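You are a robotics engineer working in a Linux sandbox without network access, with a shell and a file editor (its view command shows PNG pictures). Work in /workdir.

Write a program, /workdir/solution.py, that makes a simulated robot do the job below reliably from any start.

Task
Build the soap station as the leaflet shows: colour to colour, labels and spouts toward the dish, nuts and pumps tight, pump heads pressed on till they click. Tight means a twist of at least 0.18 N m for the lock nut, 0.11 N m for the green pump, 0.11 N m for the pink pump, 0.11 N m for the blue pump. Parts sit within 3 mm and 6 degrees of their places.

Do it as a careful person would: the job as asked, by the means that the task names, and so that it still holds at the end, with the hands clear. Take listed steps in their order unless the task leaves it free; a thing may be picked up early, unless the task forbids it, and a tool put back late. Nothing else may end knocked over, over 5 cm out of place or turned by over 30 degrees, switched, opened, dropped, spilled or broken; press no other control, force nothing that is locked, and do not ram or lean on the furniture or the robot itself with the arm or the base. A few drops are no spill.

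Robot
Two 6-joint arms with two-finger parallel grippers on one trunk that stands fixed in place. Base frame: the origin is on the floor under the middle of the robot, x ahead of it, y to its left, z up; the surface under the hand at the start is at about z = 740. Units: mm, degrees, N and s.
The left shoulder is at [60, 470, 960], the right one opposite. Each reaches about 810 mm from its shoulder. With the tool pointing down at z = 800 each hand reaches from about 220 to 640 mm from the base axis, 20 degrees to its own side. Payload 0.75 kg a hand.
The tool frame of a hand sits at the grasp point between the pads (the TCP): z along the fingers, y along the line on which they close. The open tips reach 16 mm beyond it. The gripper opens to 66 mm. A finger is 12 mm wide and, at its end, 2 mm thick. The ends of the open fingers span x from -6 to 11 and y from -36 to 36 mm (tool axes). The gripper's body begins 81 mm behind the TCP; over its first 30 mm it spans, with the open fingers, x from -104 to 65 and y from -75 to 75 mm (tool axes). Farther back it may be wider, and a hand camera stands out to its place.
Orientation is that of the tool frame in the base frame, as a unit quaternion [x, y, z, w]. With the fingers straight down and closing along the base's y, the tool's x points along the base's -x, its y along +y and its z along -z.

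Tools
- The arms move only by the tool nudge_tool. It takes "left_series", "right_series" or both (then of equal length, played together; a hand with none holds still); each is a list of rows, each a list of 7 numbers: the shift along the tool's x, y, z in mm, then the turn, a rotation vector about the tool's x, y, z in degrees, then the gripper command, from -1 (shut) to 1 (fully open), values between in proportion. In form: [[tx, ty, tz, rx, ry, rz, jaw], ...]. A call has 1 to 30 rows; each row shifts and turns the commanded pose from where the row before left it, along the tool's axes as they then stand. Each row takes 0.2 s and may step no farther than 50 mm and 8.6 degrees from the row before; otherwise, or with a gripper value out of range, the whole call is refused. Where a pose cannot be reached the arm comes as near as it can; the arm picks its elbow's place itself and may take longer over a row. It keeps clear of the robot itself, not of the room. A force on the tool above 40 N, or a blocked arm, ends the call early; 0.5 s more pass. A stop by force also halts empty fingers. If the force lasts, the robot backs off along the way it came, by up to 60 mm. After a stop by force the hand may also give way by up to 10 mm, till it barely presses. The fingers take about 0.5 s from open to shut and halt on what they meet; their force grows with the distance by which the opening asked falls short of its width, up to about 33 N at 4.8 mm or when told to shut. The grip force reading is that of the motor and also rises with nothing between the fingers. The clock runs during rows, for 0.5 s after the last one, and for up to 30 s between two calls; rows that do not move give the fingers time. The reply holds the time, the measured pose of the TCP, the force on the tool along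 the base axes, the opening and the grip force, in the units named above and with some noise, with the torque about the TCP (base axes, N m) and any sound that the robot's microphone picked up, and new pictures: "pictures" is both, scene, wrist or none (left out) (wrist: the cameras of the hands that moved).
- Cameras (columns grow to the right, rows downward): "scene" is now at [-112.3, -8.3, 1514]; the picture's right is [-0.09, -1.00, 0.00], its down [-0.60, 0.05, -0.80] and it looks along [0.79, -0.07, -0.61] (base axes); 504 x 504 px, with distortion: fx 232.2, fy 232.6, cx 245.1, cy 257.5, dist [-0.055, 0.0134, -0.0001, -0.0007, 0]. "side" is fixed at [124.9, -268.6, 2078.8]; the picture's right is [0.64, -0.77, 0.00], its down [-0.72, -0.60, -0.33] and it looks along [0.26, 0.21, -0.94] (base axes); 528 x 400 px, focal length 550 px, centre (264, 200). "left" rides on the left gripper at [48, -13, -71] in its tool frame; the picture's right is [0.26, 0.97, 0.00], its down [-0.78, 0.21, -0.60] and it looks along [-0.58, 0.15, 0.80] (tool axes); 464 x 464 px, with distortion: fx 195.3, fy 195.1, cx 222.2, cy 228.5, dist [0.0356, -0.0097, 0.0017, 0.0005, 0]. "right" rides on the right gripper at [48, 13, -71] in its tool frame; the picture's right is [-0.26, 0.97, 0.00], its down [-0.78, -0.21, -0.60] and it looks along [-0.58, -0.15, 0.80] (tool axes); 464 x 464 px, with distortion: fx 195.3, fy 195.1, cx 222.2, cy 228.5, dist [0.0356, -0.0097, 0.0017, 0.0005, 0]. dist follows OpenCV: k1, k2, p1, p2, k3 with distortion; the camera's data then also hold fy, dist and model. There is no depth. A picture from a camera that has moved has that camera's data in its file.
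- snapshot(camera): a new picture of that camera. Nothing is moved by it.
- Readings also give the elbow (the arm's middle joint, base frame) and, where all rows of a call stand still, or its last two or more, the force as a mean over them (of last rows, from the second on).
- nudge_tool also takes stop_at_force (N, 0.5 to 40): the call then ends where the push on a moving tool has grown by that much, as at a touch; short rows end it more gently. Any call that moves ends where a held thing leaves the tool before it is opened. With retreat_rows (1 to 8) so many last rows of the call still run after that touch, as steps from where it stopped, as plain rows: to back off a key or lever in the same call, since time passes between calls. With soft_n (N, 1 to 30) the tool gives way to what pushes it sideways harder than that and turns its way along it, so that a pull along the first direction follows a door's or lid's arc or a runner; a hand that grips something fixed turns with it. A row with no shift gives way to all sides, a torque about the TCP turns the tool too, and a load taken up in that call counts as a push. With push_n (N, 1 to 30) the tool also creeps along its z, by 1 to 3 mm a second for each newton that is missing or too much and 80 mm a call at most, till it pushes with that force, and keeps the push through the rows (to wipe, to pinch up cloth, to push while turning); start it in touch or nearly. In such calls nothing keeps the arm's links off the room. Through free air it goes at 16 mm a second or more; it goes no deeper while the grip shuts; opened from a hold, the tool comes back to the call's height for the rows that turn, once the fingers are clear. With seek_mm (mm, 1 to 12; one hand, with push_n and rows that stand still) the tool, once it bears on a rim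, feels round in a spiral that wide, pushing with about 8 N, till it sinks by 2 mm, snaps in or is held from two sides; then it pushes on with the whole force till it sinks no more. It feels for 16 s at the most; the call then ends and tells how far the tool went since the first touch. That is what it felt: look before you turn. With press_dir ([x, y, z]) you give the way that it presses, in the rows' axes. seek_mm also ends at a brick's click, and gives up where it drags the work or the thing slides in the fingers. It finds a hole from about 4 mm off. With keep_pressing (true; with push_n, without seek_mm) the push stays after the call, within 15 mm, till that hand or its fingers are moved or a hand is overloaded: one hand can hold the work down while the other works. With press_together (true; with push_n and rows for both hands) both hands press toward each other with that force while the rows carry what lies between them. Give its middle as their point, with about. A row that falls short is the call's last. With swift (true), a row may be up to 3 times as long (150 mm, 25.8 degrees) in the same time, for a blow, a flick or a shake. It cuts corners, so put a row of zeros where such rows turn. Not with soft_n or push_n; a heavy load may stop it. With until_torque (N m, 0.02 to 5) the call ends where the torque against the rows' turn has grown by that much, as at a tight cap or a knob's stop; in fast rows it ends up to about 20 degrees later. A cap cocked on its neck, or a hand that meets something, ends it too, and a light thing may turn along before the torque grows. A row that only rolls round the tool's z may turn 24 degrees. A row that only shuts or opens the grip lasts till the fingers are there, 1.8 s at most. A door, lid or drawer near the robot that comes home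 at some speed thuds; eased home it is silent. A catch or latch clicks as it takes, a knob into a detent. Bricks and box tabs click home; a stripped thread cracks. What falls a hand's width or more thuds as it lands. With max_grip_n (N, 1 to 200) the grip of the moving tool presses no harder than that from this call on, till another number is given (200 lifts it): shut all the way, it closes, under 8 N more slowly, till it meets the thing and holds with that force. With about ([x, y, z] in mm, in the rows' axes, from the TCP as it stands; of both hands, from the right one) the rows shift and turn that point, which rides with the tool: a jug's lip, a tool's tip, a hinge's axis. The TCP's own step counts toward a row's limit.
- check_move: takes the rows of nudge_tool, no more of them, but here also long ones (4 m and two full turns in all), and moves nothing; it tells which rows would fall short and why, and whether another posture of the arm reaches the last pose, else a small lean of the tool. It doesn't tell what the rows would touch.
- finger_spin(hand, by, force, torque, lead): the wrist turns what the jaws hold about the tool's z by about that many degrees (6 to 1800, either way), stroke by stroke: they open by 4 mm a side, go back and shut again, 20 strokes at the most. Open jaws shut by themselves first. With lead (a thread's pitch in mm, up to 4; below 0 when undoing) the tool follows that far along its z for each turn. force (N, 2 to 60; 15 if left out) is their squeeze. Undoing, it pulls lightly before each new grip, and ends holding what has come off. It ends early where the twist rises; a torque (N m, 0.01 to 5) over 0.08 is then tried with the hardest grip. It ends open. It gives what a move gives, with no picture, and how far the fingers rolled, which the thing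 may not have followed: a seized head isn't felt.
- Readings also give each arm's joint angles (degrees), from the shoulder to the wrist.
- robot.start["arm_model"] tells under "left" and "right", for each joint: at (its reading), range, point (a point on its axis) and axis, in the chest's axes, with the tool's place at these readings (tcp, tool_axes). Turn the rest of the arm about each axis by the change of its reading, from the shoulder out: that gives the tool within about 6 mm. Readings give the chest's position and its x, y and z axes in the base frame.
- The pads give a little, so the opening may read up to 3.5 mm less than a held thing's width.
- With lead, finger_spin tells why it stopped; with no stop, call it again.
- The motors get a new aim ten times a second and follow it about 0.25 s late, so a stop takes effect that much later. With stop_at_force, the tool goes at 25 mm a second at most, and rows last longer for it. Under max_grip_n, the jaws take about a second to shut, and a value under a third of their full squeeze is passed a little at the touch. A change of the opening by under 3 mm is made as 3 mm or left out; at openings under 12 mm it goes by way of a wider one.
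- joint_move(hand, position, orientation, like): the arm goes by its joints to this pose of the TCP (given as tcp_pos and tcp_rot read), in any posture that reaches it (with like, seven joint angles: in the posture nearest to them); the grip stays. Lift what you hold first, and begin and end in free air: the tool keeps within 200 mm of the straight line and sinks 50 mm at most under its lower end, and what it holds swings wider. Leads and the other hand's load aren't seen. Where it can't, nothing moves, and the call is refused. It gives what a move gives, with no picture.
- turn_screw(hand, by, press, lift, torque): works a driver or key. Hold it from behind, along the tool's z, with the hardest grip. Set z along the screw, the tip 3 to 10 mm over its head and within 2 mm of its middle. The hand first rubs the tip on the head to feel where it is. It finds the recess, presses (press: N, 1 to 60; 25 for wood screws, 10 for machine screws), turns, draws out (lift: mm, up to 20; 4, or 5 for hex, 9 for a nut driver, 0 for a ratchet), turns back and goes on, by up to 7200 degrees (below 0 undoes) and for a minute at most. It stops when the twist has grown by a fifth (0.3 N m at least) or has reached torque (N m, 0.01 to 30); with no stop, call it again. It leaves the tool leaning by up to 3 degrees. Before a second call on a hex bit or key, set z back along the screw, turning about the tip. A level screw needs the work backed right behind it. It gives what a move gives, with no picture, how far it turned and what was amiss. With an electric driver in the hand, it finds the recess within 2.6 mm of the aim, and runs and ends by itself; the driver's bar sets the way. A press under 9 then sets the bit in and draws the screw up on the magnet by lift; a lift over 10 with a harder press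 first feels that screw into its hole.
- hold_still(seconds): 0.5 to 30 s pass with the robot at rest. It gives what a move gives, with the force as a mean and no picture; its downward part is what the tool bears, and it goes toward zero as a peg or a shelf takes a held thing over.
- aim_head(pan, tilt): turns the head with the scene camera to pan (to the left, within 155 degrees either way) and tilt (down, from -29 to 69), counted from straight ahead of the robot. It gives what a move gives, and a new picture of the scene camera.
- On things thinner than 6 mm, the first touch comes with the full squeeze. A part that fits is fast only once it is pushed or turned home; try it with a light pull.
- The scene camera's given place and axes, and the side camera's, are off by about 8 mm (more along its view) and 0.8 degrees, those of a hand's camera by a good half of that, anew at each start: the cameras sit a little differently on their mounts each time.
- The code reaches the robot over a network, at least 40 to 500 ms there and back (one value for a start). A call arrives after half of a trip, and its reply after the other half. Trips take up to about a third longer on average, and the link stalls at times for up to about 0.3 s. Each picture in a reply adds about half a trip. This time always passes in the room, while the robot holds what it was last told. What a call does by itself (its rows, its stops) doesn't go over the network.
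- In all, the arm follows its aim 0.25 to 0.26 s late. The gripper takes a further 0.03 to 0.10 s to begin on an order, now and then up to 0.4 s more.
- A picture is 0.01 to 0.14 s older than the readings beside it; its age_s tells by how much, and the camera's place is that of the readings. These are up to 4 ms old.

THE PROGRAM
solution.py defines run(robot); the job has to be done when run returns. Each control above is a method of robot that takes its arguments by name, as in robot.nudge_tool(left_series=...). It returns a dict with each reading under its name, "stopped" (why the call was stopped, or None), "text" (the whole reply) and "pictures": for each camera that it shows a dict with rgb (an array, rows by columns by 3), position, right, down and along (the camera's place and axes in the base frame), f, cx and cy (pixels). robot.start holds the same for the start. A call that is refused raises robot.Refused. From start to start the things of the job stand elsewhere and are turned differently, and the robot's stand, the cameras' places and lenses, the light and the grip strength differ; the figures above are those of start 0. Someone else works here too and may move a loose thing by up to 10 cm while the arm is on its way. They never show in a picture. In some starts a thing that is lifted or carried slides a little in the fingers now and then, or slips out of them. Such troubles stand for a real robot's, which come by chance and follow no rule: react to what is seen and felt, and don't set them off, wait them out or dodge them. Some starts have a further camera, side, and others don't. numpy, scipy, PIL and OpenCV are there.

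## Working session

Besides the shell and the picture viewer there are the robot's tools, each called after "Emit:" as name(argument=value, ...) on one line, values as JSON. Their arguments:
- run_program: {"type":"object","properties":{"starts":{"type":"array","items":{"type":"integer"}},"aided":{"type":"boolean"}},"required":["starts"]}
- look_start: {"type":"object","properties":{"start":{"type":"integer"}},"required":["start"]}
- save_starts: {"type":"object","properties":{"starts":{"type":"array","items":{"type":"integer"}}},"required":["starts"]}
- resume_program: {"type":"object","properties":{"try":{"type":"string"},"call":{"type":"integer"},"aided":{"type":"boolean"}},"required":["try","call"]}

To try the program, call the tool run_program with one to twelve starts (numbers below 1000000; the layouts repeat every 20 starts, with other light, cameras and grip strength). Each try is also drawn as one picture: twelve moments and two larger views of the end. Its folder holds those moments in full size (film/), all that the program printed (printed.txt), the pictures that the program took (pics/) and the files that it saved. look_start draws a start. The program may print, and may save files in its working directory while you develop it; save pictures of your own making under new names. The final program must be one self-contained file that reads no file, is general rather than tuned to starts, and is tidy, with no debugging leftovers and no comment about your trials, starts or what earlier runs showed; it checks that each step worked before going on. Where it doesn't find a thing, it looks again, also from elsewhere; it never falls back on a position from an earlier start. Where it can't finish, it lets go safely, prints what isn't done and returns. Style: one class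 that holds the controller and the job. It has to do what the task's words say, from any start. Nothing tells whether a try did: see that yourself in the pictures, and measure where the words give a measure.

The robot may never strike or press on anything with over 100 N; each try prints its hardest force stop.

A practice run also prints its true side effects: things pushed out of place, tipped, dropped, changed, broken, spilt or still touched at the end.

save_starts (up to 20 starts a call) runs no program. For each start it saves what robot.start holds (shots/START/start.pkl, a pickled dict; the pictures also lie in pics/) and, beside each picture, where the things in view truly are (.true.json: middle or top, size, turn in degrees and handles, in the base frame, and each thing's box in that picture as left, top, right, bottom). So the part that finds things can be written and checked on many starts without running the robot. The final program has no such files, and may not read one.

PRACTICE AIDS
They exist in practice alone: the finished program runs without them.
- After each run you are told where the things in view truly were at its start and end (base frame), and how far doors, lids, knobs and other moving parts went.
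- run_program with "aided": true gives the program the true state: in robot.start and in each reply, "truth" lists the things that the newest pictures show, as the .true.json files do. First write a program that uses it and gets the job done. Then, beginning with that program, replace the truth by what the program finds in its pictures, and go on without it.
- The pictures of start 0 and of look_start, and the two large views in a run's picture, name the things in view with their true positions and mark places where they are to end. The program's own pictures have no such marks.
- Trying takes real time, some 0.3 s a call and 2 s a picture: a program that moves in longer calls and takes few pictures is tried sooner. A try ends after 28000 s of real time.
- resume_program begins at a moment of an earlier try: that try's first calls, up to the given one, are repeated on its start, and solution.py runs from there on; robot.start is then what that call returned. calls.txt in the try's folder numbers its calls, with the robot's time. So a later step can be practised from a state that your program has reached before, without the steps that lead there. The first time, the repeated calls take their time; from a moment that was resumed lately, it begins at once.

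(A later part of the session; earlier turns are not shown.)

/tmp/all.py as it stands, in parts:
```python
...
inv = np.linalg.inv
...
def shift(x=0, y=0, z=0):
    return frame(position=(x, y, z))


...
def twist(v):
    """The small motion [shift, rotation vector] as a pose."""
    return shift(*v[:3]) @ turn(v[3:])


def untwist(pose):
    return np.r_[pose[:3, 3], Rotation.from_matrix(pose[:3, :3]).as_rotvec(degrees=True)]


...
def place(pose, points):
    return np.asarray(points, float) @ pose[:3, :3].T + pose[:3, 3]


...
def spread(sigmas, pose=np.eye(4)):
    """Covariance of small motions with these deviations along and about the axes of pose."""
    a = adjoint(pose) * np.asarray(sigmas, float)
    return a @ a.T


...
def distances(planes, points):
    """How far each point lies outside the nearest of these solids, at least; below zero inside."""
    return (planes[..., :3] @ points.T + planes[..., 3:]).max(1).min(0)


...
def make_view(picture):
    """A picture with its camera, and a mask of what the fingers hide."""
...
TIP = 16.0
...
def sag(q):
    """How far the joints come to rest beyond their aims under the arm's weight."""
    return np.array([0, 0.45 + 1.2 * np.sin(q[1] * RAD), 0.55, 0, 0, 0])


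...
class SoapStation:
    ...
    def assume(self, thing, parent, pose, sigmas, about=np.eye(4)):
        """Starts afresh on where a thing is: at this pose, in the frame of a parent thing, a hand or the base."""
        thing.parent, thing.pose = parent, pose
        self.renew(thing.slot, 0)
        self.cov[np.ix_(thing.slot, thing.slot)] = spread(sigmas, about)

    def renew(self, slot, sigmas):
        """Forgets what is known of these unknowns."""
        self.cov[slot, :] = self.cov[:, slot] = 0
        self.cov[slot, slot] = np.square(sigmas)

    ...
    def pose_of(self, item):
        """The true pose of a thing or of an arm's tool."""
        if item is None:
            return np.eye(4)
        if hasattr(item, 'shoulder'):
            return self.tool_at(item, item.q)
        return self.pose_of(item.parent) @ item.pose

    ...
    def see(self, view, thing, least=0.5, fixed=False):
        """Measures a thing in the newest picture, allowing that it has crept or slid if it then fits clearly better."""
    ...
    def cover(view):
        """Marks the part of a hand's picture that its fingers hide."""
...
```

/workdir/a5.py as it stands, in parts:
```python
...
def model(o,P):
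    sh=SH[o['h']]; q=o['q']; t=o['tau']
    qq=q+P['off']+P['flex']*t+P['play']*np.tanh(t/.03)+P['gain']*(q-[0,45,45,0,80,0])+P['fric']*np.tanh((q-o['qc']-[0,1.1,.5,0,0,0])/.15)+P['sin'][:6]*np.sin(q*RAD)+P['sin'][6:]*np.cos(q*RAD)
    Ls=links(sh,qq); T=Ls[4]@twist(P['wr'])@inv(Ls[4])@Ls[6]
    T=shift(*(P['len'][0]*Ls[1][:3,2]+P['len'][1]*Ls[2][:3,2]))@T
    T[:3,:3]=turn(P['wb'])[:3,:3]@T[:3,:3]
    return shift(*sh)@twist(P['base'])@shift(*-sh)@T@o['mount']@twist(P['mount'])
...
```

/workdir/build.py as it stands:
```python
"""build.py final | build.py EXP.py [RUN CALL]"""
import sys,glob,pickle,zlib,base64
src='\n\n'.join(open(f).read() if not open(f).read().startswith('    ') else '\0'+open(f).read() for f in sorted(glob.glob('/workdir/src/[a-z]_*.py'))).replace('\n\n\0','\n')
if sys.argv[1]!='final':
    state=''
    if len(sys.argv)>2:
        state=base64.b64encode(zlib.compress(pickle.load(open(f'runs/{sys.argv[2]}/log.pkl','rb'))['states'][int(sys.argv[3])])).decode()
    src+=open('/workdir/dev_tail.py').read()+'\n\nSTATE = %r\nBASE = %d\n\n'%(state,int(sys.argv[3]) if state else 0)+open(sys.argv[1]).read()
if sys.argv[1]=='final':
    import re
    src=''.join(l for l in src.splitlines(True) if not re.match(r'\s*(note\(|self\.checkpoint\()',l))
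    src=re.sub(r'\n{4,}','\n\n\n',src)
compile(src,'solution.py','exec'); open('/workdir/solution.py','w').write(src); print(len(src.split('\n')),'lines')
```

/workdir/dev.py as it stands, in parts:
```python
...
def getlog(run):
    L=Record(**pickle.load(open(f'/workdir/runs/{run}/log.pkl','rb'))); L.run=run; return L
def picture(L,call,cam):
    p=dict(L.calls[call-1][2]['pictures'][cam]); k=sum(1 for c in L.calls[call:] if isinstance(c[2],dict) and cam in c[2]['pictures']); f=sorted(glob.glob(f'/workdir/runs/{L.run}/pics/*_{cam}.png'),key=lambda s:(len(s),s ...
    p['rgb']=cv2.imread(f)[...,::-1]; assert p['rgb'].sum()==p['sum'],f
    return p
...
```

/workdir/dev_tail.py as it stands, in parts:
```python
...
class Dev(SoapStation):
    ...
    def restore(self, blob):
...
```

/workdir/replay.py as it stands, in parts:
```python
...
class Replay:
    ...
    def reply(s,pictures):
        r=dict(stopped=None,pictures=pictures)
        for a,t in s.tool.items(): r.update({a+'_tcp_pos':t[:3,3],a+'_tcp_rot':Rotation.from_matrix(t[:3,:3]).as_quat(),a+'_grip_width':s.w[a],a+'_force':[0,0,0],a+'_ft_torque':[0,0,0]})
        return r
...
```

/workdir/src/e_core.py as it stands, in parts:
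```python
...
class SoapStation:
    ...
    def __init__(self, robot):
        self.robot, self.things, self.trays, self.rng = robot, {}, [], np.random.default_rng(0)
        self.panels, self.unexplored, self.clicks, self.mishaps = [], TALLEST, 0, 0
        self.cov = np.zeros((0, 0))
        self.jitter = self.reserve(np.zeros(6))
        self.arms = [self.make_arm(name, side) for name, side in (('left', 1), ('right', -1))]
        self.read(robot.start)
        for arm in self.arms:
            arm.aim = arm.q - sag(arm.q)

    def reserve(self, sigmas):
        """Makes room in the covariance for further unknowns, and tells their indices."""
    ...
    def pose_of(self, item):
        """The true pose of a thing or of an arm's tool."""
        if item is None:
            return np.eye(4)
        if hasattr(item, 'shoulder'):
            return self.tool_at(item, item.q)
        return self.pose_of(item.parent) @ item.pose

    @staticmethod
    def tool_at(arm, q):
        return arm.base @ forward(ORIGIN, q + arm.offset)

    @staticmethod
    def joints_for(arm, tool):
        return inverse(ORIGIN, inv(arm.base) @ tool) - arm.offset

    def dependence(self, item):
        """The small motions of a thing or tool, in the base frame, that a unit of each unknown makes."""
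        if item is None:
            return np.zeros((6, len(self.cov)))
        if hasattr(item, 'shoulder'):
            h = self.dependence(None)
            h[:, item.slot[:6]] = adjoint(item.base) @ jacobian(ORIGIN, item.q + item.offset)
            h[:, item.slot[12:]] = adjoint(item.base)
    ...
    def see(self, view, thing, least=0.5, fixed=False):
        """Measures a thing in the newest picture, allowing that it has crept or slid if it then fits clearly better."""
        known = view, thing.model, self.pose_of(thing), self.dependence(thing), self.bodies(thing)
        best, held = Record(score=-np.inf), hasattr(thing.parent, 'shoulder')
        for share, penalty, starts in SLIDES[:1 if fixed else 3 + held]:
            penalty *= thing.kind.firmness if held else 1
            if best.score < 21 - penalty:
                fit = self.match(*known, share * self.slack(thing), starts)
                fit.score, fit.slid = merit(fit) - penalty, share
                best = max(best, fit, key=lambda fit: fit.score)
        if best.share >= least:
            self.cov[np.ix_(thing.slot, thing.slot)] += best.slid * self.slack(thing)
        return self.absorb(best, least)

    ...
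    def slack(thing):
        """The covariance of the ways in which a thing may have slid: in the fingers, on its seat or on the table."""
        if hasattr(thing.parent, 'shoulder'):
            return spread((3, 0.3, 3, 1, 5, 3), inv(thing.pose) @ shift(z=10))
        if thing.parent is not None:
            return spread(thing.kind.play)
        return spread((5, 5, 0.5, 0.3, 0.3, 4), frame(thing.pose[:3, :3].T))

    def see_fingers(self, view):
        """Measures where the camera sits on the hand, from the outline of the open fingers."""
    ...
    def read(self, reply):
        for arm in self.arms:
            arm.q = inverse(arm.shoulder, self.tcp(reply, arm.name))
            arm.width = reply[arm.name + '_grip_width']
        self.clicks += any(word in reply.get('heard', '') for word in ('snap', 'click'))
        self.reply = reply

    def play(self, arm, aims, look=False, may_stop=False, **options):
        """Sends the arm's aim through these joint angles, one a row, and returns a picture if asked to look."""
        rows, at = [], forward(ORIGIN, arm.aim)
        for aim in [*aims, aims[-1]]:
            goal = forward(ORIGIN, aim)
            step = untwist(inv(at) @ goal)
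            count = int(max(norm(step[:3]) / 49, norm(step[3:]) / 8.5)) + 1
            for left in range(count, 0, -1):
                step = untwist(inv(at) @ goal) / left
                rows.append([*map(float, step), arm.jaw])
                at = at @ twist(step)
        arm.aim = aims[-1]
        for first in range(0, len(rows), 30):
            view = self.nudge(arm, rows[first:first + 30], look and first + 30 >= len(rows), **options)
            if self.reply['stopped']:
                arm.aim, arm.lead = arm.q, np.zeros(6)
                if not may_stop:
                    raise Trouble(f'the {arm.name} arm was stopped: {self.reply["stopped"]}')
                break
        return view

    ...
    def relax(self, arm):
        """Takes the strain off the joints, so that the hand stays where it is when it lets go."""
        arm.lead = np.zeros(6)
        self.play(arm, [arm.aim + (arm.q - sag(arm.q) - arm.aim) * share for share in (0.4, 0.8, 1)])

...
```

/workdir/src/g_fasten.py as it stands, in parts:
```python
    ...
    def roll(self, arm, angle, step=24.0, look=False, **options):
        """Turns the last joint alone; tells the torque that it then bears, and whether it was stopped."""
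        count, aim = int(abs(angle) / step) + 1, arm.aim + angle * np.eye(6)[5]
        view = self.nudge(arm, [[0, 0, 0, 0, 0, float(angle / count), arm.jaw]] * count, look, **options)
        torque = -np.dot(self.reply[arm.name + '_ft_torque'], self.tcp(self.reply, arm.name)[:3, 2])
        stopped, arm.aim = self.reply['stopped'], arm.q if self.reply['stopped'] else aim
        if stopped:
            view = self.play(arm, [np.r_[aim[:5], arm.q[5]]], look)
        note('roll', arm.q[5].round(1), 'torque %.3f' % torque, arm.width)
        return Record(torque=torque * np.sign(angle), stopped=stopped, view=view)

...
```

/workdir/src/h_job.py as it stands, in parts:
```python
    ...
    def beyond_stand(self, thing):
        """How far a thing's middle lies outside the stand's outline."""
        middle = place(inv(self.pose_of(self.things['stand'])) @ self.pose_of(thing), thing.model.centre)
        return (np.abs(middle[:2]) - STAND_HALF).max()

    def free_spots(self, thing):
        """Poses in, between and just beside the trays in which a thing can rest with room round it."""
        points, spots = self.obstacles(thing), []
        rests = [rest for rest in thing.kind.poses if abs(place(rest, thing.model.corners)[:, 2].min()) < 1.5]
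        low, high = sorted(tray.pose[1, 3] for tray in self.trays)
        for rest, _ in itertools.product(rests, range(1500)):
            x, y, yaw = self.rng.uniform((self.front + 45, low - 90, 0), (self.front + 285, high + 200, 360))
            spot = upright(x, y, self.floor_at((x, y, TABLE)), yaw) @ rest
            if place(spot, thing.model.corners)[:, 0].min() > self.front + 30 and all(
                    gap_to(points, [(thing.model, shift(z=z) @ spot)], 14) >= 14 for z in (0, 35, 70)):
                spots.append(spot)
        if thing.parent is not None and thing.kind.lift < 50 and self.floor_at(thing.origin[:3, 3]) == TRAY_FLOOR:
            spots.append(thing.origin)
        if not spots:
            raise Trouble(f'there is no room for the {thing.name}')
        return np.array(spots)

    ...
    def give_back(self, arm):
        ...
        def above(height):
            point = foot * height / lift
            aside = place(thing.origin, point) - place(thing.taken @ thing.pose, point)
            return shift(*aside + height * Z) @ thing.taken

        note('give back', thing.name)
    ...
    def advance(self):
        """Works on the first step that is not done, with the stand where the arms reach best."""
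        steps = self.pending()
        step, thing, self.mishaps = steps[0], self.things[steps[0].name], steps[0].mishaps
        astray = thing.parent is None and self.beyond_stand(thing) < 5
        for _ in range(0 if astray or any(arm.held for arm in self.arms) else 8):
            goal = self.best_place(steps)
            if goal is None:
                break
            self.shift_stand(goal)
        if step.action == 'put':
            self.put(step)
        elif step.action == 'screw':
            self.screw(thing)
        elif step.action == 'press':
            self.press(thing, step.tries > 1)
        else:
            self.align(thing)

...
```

```bash
cd /workdir && cp -r src src_048 && cat > e1.py <<'E'
def S(f,a,b):
    p='src/'+f; s=open(p).read(); assert s.count(a)==1,(f,a,s.count(a)); open(p,'w').write(s.replace(a,b))
S('h_job.py','''            return shift(*aside + height * Z) @ thing.taken
''','''            return shift(*aside[:2], max(aside[2], 0) + height) @ thing.taken
''')
S('h_job.py','''    def free_spots(self, thing):
''','''    def astray(self, thing):
        """Whether a part lies loose on the stand."""
        return bool(self.panels) and thing.kind is not None and thing.parent is None and self.beyond_stand(thing) < 5

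    def free_spots(self, thing):
''')
S('h_job.py','''        astray = thing.parent is None and self.beyond_stand(thing) < 5
        for _ in range(0 if astray or any(arm.held for arm in self.arms) else 8):
''','''        for _ in range(0 if self.astray(thing) or any(arm.held for arm in self.arms) else 8):
''')
S('e_core.py','''    @staticmethod
    def slack(thing):
''','''    @staticmethod
    def in_pads(thing, pose):
        """Whether a held thing, at this pose in the hand, would lie between the pads."""
        pads = np.array(list(itertools.product((-5, 0, 5), (-0.5, 0, 0.5), (TIP, TIP - 7, TIP - 14))))
        return distances(thing.model.planes, place(inv(pose), pads * (1, thing.parent.width, 1))).min() < 2

    def slack(self, thing):
''')
S('e_core.py','''            return spread(thing.kind.play)
''','''            return spread(thing.kind.play)
        if self.astray(thing):
            return spread((1.5, 1.5, 2, 1.5, 1.5, 2))
''')
S('e_core.py','''                best = max(best, fit, key=lambda fit: fit.score)
''','''                if not (held and share) or self.in_pads(thing, thing.pose @ twist(fit.away)):
                    best = max(best, fit, key=lambda fit: fit.score)
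''')
S('e_core.py','''                arm.aim, arm.lead = arm.q, np.zeros(6)
''','''                arm.aim, arm.lead = arm.q - sag(arm.q), np.zeros(6)
''')
S('f_handle.py','''        arm.aim = arm.q
        self.relax(arm)
''','''        if not self.reply['stopped']:
            arm.aim = arm.q
        self.relax(arm)
''')
S('g_fasten.py','''        stopped, arm.aim = self.reply['stopped'], arm.q if self.reply['stopped'] else aim
''','''        stopped, arm.aim = self.reply['stopped'], arm.q - sag(arm.q) if self.reply['stopped'] else aim
''')
E
python e1.py && grep -n "aim = \|aim, " src/*.py | grep -v "^src/e_core.py:2[0-9][0-9]" ; grep -n "stopped" src/*.py; cat src/g_stand.py | sed -n 110,167p
```

```text
src/e_core.py:18:            arm.aim = arm.q - sag(arm.q)
src/f_handle.py:174:            arm.aim = arm.q
src/g_fasten.py:23:        count, aim = int(abs(angle) / step) + 1, arm.aim + angle * np.eye(6)[5]
src/g_fasten.py:26:        stopped, arm.aim = self.reply['stopped'], arm.q - sag(arm.q) if self.reply['stopped'] else aim
src/g_fasten.py:126:        aim, lowest = arm.aim, self.pose_of(arm)[2, 3] - 2 * thing.kind.rest
src/e_core.py:210:            if self.reply['stopped']:
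src/e_core.py:213:                    raise Trouble(f'the {arm.name} arm was stopped: {self.reply["stopped"]}')
src/f_handle.py:173:        if not self.reply['stopped']:
src/g_fasten.py:22:        """Turns the last joint alone; tells the torque that it then bears, and whether it was stopped."""
src/g_fasten.py:26:        stopped, arm.aim = self.reply['stopped'], arm.q - sag(arm.q) if self.reply['stopped'] else aim
src/g_fasten.py:27:        if stopped:
src/g_fasten.py:30:        return Record(torque=torque * np.sign(angle), stopped=stopped, view=view)
src/g_fasten.py:93:                    turned.stopped = True
src/g_fasten.py:95:            if turned.stopped or turned.torque > np.mean(frictions) + 0.12:
src/g_fasten.py:128:            if self.clicks > clicks or self.reply['stopped'] or self.pose_of(arm)[2, 3] < lowest:
src/g_stand.py:158:            if self.reply['stopped'] or abs(arm.width - span) > 4:
                                for grip in grips(43.7, 74, LENGTHWISE, bottle.pose[:2, 3], cost=1.5)]
        routes = self.stand_routes(start, goal)

        def strains(arm, tools):
            return self.awkwardness(arm, tools, 10) + (np.maximum(66 - self.joints_for(arm, tools)[:, 2], 0) / 7) ** 2

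        for arm, grip in itertools.product(self.arms, choice):
            first = strains(arm, np.array([start @ grip.pose]))[0]
            if first < 10:
                first += self.hindrance(arm, start @ grip.pose, grip.width, points)
            for route in routes if first < 10 else ():
                costs = np.maximum.accumulate(strains(arm, route @ grip.pose))
                count = np.sum(costs < max(6, first + 0.5))
                if count:
                    cost = self.dislike(stand, grip) + max(first, costs[count - 1])
                    cost += 0.03 * count + 0.3 * (len(route) - count) + 4 * (count < len(route))
                    options.append(Record(cost=cost, arm=arm, grip=grip, route=route[:count]))
        for way in sorted(options, key=lambda way: way.cost):
            postures = self.joints_for(way.arm, way.route[::-5] @ way.grip.pose)
            if all(self.clearance(way.arm, q, others, way.grip.width + 8, limit=4) >= 4 for q in postures):
                return way
        raise Trouble('the stand cannot be moved')

    def haul(self, arm, hold, poses, friction):
        """Slides the gripped stand through these poses against its friction (N); tells how far it then lags."""
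        def feet():
            return place(self.pose_of(arm) @ inv(hold), STAND_FEET)

        loads, track = [], [feet(), *(place(pose, STAND_FEET) for pose in poses)]
        for pose, before, after in zip(poses, track, track[1:]):
            ways = unit((after - before) * (1, 1, 0))
            forces = (friction * ways - 1.5 * Z) / 4
            loads.append((forces.sum(0), np.cross(after - (pose @ hold)[:3, 3], friction / 4 * ways).sum(0)))
        self.follow(arm, self.joints_for(arm, poses @ hold), loads=loads, may_stop=True)
        note('hauled', round(friction, 1), untwist(inv(poses[-1]) @ self.pose_of(arm) @ inv(hold)), arm.q[2].round(), arm.width, self.reply[arm.name + '_force'])
        return ((track[-1] - feet()) * ways).sum(1).mean()

    def shift_stand(self, goal):
        """Drags the stand toward a pose, as far as one grip allows."""
        stand, way = self.things['stand'], self.plan_shift(goal)
        arm, friction = way.arm, 3.5
        note('drag', arm.name, way.grip.tilt, way.grip.width, way.grip.pose[:2, 3], len(way.route), untwist(self.pose_of(stand)), untwist(way.route[-1]), untwist(goal))
        self.make_room(arm)
        hold, span = inv(self.grasp(arm, stand, way.grip)), arm.width
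        for poses in np.array_split(way.route, len(way.route) // 8 + 1) + [way.route[-1:]] * 3:
            if apart(self.pose_of(arm) @ inv(hold), way.route[-1]) < 5:
                break
            friction = np.clip(friction + 0.1 * self.haul(arm, hold, poses, friction), 1, 8)
            if self.reply['stopped'] or abs(arm.width - span) > 4:
                stand.slips.append(way.grip.pose[:3, 3])
                break
        end = self.pose_of(arm) @ inv(hold)
        self.assume(stand, None, upright(*end[:2, 3], TABLE, yaw_of(end)), (4, 4, 0.3, 0.1, 0.1, 3))
        self.relax(arm)
        self.set_jaws(arm, arm.width + 12 * (arm.width > 5))
        self.see(self.rise(arm, 70, look=True), stand)
        self.inspect(stand)
        note('dragged', untwist(self.pose_of(stand)))
```

```bash
cd /workdir && cat replay.py && python build.py final && python lint.py; nproc
```

```text
"""replay.py RUN STARTLOG N: feeds the recorded pictures of a try to the dev build"""
from dev import *
import sys,json,glob
from PIL import Image
def pic(f):
    d=json.load(open(f)); d['rgb']=np.array(Image.open(f[:-5]+'.png').convert('RGB')); return d
class Done(BaseException): pass
class Replay:
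    class Refused(Exception): pass
    def __init__(s,run,start,n):
        s.start=start; s.files=[f for f in sorted(glob.glob(f'runs/{run}/pics/*.json')) if '/000_' not in f and 'true' not in f][:n]
        s.tool={a:SoapStation.tcp(start,a) for a in('left','right')}; s.cmd=dict(s.tool); s.w={a:66. for a in s.tool}
        s.mount={a:inv(s.tool[a])@make_view(start['pictures'][a]).pose for a in s.tool}
    def reply(s,pictures):
        r=dict(stopped=None,pictures=pictures)
        for a,t in s.tool.items(): r.update({a+'_tcp_pos':t[:3,3],a+'_tcp_rot':Rotation.from_matrix(t[:3,:3]).as_quat(),a+'_grip_width':s.w[a],a+'_force':[0,0,0],a+'_ft_torque':[0,0,0]})
        return r
    def next(s,name):
        if not s.files or name not in s.files[0].split('/')[-1]: note('replay ends',s.files[:1]); raise Done
        f=s.files.pop(0); note('pic',f.split('/')[-1]); return pic(f)
    def aim_head(s,**k): return s.reply({'scene':s.next('scene')})
    def nudge_tool(s,pictures,**k):
        a='left' if 'left_series' in k else 'right'
        for row in k[a+'_series']: s.cmd[a]=s.cmd[a]@twist(np.array(row[:6])); s.w[a]=33*(row[6]+1)
        s.tool[a]=s.cmd[a]
        if pictures=='none': return s.reply({})
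        p=s.next(a); s.tool[a]=make_view(p).pose@inv(s.mount[a]); note('   off cmd',untwist(inv(s.cmd[a])@s.tool[a]).round()); return s.reply({a:p})
if __name__=='__main__':
    import dev
    start=getlog(sys.argv[2]).start
    job=Dev(Logged(Replay(sys.argv[1],start,int(sys.argv[3]))))
    try: job.prepare(); job.assemble()
    except Done: pass
    pickle.dump(vars(LOG),open('replay.pkl','wb')); open('/tmp/replay.txt','w').write('\n'.join(LOG.lines))
2346 lines
once: ['__init__', 'run']
attrs never read {None}
blank runs []
2
```

```bash
cd /workdir && cp solution.py final_049.py && cat dev.py | head -40; cat t63.py; python tr.py 048_start332 76 108 f
```

```text
import glob
open('/tmp/all.py','w').write('\n'.join(open(_f).read() for _f in sorted(glob.glob('/workdir/src/[a-z]_*.py')))); exec(compile(open('/tmp/all.py').read(),'/tmp/all.py','exec'))
import pickle, json, time
from tools import load, truth, save, sheet, zoom, pic
np.set_printoptions(precision=2,suppress=True,linewidth=200)
SH={'left':np.array([60,470,960.]),'right':np.array([60,-470,960.])}
def tcp(r,h): return frame(Rotation.from_quat(r[h+'_tcp_rot']).as_matrix(),r[h+'_tcp_pos'])
def draw(view,items,k=3,crop=True,behind=(),size=None):
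    S=[project_edges(view,m,p,behind) for m,p in items]; S=[s for s in S if s is not None]
    im=cv2.resize(view.rgb.clip(0,255).astype('uint8'),None,fx=k,fy=k,interpolation=cv2.INTER_CUBIC)
    for s in S:
        o,pl=find_edges(view,s,2)
        for (u,v),a,b in zip(s.uv,o,pl):
            cv2.circle(im,(int((u+.5)*k),int((v+.5)*k)),1,(0,255,255) if b>.2 and abs(a)<1 else (255,0,0),-1)
    if crop and S:
        uv=np.vstack([s.uv for s in S]); c=(uv.min(0)+uv.max(0))/2; r=(uv.max(0)-uv.min(0)).max()/2+12
        im=cv2.getRectSubPix(im,(int(2*r*k),int(2*r*k)),tuple(float(x) for x in (c*k).round()))
    if size: im=cv2.resize(im,(size,size),interpolation=cv2.INTER_AREA if im.shape[0]>size else cv2.INTER_CUBIC)
    return im
def darkmask(view):
    m=(blurred(view,1).max(2)<62).astype('uint8'); m=cv2.morphologyEx(m,cv2.MORPH_OPEN,np.ones((7,7)))
    view.covered=cv2.dilate(m,np.ones((9,9))).astype('float32')
from scipy.optimize import least_squares
from scipy.spatial import cKDTree
import inspect
def refine_dims(fn,names,obs,rounds=3,fixed={},bias=True):
    """obs: list of [view,pose,cov,behind]; poses are refitted (prior: the given pose), dims updated"""
    g={k:p.default for k,p in inspect.signature(fn).parameters.items()}; g.update(fixed)
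    for it in range(rounds):
        M=fn(**g); Ms=[fn(**{**g,k:g[k]+.002}) for k in names]
        n=len(names)+1; H=np.eye(n)*.05; b=np.zeros(n); rms=[]
        if not bias: H[-1,-1]=1e9
        for v,T,cov,beh in obs:
            f=fit_pose(v,M,T,cov,beh,search=False); s=project_edges(v,M,f.pose,beh)
            if s is None: continue
            o,pl=find_edges(v,s,2.5); w=2*s.weight*pl/(1+(o/.9)**2)**2
            A=np.einsum('ni,nij->nj',s.normal,s.motion); B=[]
            for m in Ms:
                P=visible_edges(m,inv(f.pose)[:3,3])[0]; d,i=cKDTree(P).query(s.points)
                B.append(np.where(d<.02,np.einsum('nj,nj->n',A[:,:3],P[i]-s.points)/.002,0))
from replay import *
L=getlog('042_start279')
F=[f for f in L.fits if f['name']=='green head' and f['width']<25][0]
M=model_of('green head')
def view(run,n):
    v=make_view(pic(glob.glob(f'runs/{run}/pics/{n}_*.json')[0])); v.arm=Record(width=22,mount=F['mount']); SoapStation.cover(v); return v
def ladder(v,pose,inhand,cov0,behind=()):
    slack=spread((3,.3,3,1,5,3),inv(inhand)@shift(z=10))
    for share,pen,starts in SLIDES:
        f=best_fit(v,M,pose,cov0+share*slack,behind,starts)
        print('   ',share,'share %.2f n %d off %.1f score %.1f'%(f.share,f.count,f.off,merit(f)-pen),untwist(inv(pose)@f.pose).round(1))
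v=view('047_start332',823)
f=best_fit(v,M,F['pose'],spread((3,3,4,3,3,6)),(),12); print(f.share,f.count,untwist(inv(F['pose'])@f.pose))
ims=[draw(v,[(M,f.pose)],size=300)]
for n in (824,826):
    w=view('047_start332',n); print(n); ladder(w,f.pose,F['mount']@f.pose,spread((.4,)*6)); ims.append(draw(w,[(M,f.pose)],size=300))
sheet('a',ims,3,1,True,[823,824,826])
for run in sorted(glob.glob('runs/04[02]*')):
    run=run.split('/')[1]
    if not any(('SLID' in l or 'FAR' in l) and 'head' in l for l in open(f'runs/{run}/trace.txt')): continue
    L=getlog(run); calls={int(l.split()[0]) for l in open(f'runs/{run}/trace.txt') if ('SLID' in l or 'FAR' in l) and 'head' in l}
    for f in L.fits:
        if f['call'] in calls and 'head' in f['name'] and f['width']<25:
            M=model_of(f['name']); v=make_view(picture(L,f['call'],f['arm'])); v.arm=Record(width=f['width'],mount=f['mount']); SoapStation.cover(v)
            print(run,f['call'],f['name']); ladder(v,f['expected'],f['mount']@f['expected'],spread((.4,)*6),others(f,f['name']))
76 STOPPED nudge_tool stopped in row 2 (right hand): it sank and bears again, or is held from two sides; the commanded pose is now the measured one
76 nudge_tool {'the right tool went since the first touch': [-6.4, -6.3, -6]}
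77 sought [-3.4 1.5 4.3 -0.8 -1.7 0.7]
78 STOPPED nudge_tool stopped in row 2 (right hand): it sank and bears again, or is held from two sides; the commanded pose is now the measured one
78 nudge_tool {'the right tool went since the first touch': [-2.5, -2.1, -1.3]}
79 sought [-1.3 0.6 4.3 -3.9 -4.9 0.5]
82 fit stand ok crept share 0.94 n 130 off 3.2 [4.6 -1.8 0 0 0 1.2]
82 fit dish FAR share 0.75 n 55 off 3.2 [4.9 1.3 -16.3 1.5 3.9 0.7]
84 fit stand ok share 0.65 n 147 off 1 [0.3 0.3 0.1 0 0 -0.1]
84 fit dish ok crept share 0.73 n 52 off 2.6 [-0.6 1.1 -1.1 1.5 0.5 -1.5]
86 fit stand ok share 0.66 n 145 off 0.7 [0.1 0 -0.2 0 0 0.1]
86 fit dish ok share 0.66 n 47 off 0.7 [0 0.1 -0.1 -0.2 0 0]
86 hover [0.7 0.2 9.7 -0.3 0.1 0.2] >6.4 >3.7 >1.5 >-1.3
91 down [-0.7 1.2 -6.2 -0.1 0.7 0.7]
93 fit stand ok share 0.97 n 300 off 0.6 [0 -0.1 0.1 -0.1 0 0]
93 fit dish ok crept share 0.82 n 65 off 4.1 [0 -4.1 -1 0.3 -0.1 1.6]
93 left [0 -4 -0.7 0.2 -0.1 1.5]
93 ===== put dish
95 fit stand ok share 0.89 n 345 off 0.7 [0.2 -0.2 0.2 0 0 0]
95 fit dish ok share 0.55 n 31 off 2.5 [-2.5 -2.5 -0.3 -0.1 -0.2 0]
96 fit stand ok share 0.93 n 445 off 1.1 [-0.5 -0.3 0 0 0.1 0]
96 fit dish BAD share 0.42 n 37 off 1.7 [0.2 0.8 -0.7 -0.1 0 0.2]
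97 fit stand ok share 0.93 n 440 off 1.2 [-0.4 -0.4 -0.1 0.1 0 0]
97 fit dish BAD share 0.43 n 42 off 3.4 [-0.6 1.9 -1.2 -0.2 0.1 0.1]
97 locate bottle tray share 0.70 n 23 [474.5 373.4 738.2 0 0.2 -0.2] 0
97 locate parts tray share 0.74 n 33 [477 -176.1 736.7 0 0.3 0.1] 0
97 confirm dish share 0.46 [-2.8 -5.6 -1.3 0.1 -0.3 1.8] share 0.79 [-6.9 -5.9 -2.2 -8 -0.5 1.6]
98 fit stand ok share 0.90 n 395 off 1.2 [0.2 -0.6 -0.1 -0.1 -0.1 -0.1]
99 fit stand ok share 0.96 n 356 off 1 [0.3 0 0 0 -0.1 0.1]
100 fit stand ok share 0.94 n 452 off 1.1 [-0.5 0.1 0 0 0.1 0.1]
101 fit stand ok share 0.90 n 362 off 0.7 [-0.3 -0.2 -0.1 0 0.1 0]
102 fit stand ok share 0.92 n 363 off 1.3 [0.3 0.6 0 0.1 -0.1 0.1]
102 confirm dish share 0.44 [-2 -5.7 -1.4 0.1 -0.2 1.7] share 0.67 [-2 -6 -1.1 -5.5 -0.4 1.7]
102 locate bottle tray share 0.72 n 156 [474 370.5 739.6 -0.1 0.6 0.2] 0
102 locate parts tray share 0.86 n 130 [473.3 -168.4 738 -0.2 0.1 0.1] 0
102 locate dish share 0.54 n 356 [421.8 65.6 745.9 0.3 -0.6 90] 0
102 locate dish share 0.52 n 347 [422.5 67.6 749.1 -0.5 -0.8 90.1] 8
102 locate dish share 0.94 n 616 [431.7 61.1 759.8 -0.3 0 91.2] 14
102 locate dish share 0.93 n 612 [431.6 61.1 760.3 -0.3 0.1 91.1] 21
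102 locate dish share 0.63 n 420 [427.2 62.5 765.1 0.5 2.4 90.4] 28
102 ===== put dish
102 plan dish 1.8 left 10
103 fit dish SLID share 0.85 n 90 off 2.7 [-10.4 6.4 -1.1 -0.2 3 -0.9]
105 fit dish ok share 0.67 n 65 off 1.8 [0 0.7 -0.7 0.7 0.2 -0.1]
106 fit dish ok share 0.69 n 67 off 1.1 [0 0 -0.4 0.3 0 -0.1]
```

```bash
cd /workdir && cat > t69.py <<'E'
from replay import *
L=getlog('048_start332')
job=Dev.__new__(Dev); job.restore(L.states[102]); job.read(L.calls[102][2])
arm=job.arms[0]; v=make_view(picture(L,103,'left')); v.arm,v.q=arm,arm.q; job.cover(v); job.renew(job.jitter,(0.2,0.2,0.2,0.08,0.08,0.08))
d=job.things['dish']; print('astray',job.astray(d),job.astray(job.things['stand']),job.astray(job.things['grid']),[job.astray(t) for t in job.trays])
f=job.see(v,d,d.least); print(f.good,f.share,f.slid,f.away, untwist(job.pose_of(d)))
# held
F=[f for f in L.fits if f['call']==82 and f['name']=='dish'][0]
job.read(L.calls[81][2]); arm=job.arms[1]; arm.mount=F['mount']; arm.held=d
job.assume(d,arm,F['mount']@F['expected'],(.4,)*6)
v=make_view(picture(L,82,'right')); v.arm,v.q=arm,arm.q; job.cover(v)
f=job.see(v,d,d.least); print(f.good,f.share,f.slid,f.away,job.in_pads(d,d.pose))
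E
python t69.py
```

```text
astray True False False [False, False]
True 0.8440582127379682 0 [-10.32   0.26  -0.6    1.64   2.04  -0.24] [433.33  53.13 759.32  -0.54   2.76  91.15]
True 0.587403453454698 1 [-0.55  0.19 -0.39  0.62  4.91  0.4 ] True
```

```bash
cd /workdir && python build.py final && python lint.py && cp solution.py final_049.py && cp -r src src_049 && grep -n "note(\|checkpoint\|LOG" solution.py
```

```text
2346 lines
once: ['__init__', 'run']
attrs never read {None}
blank runs []
```

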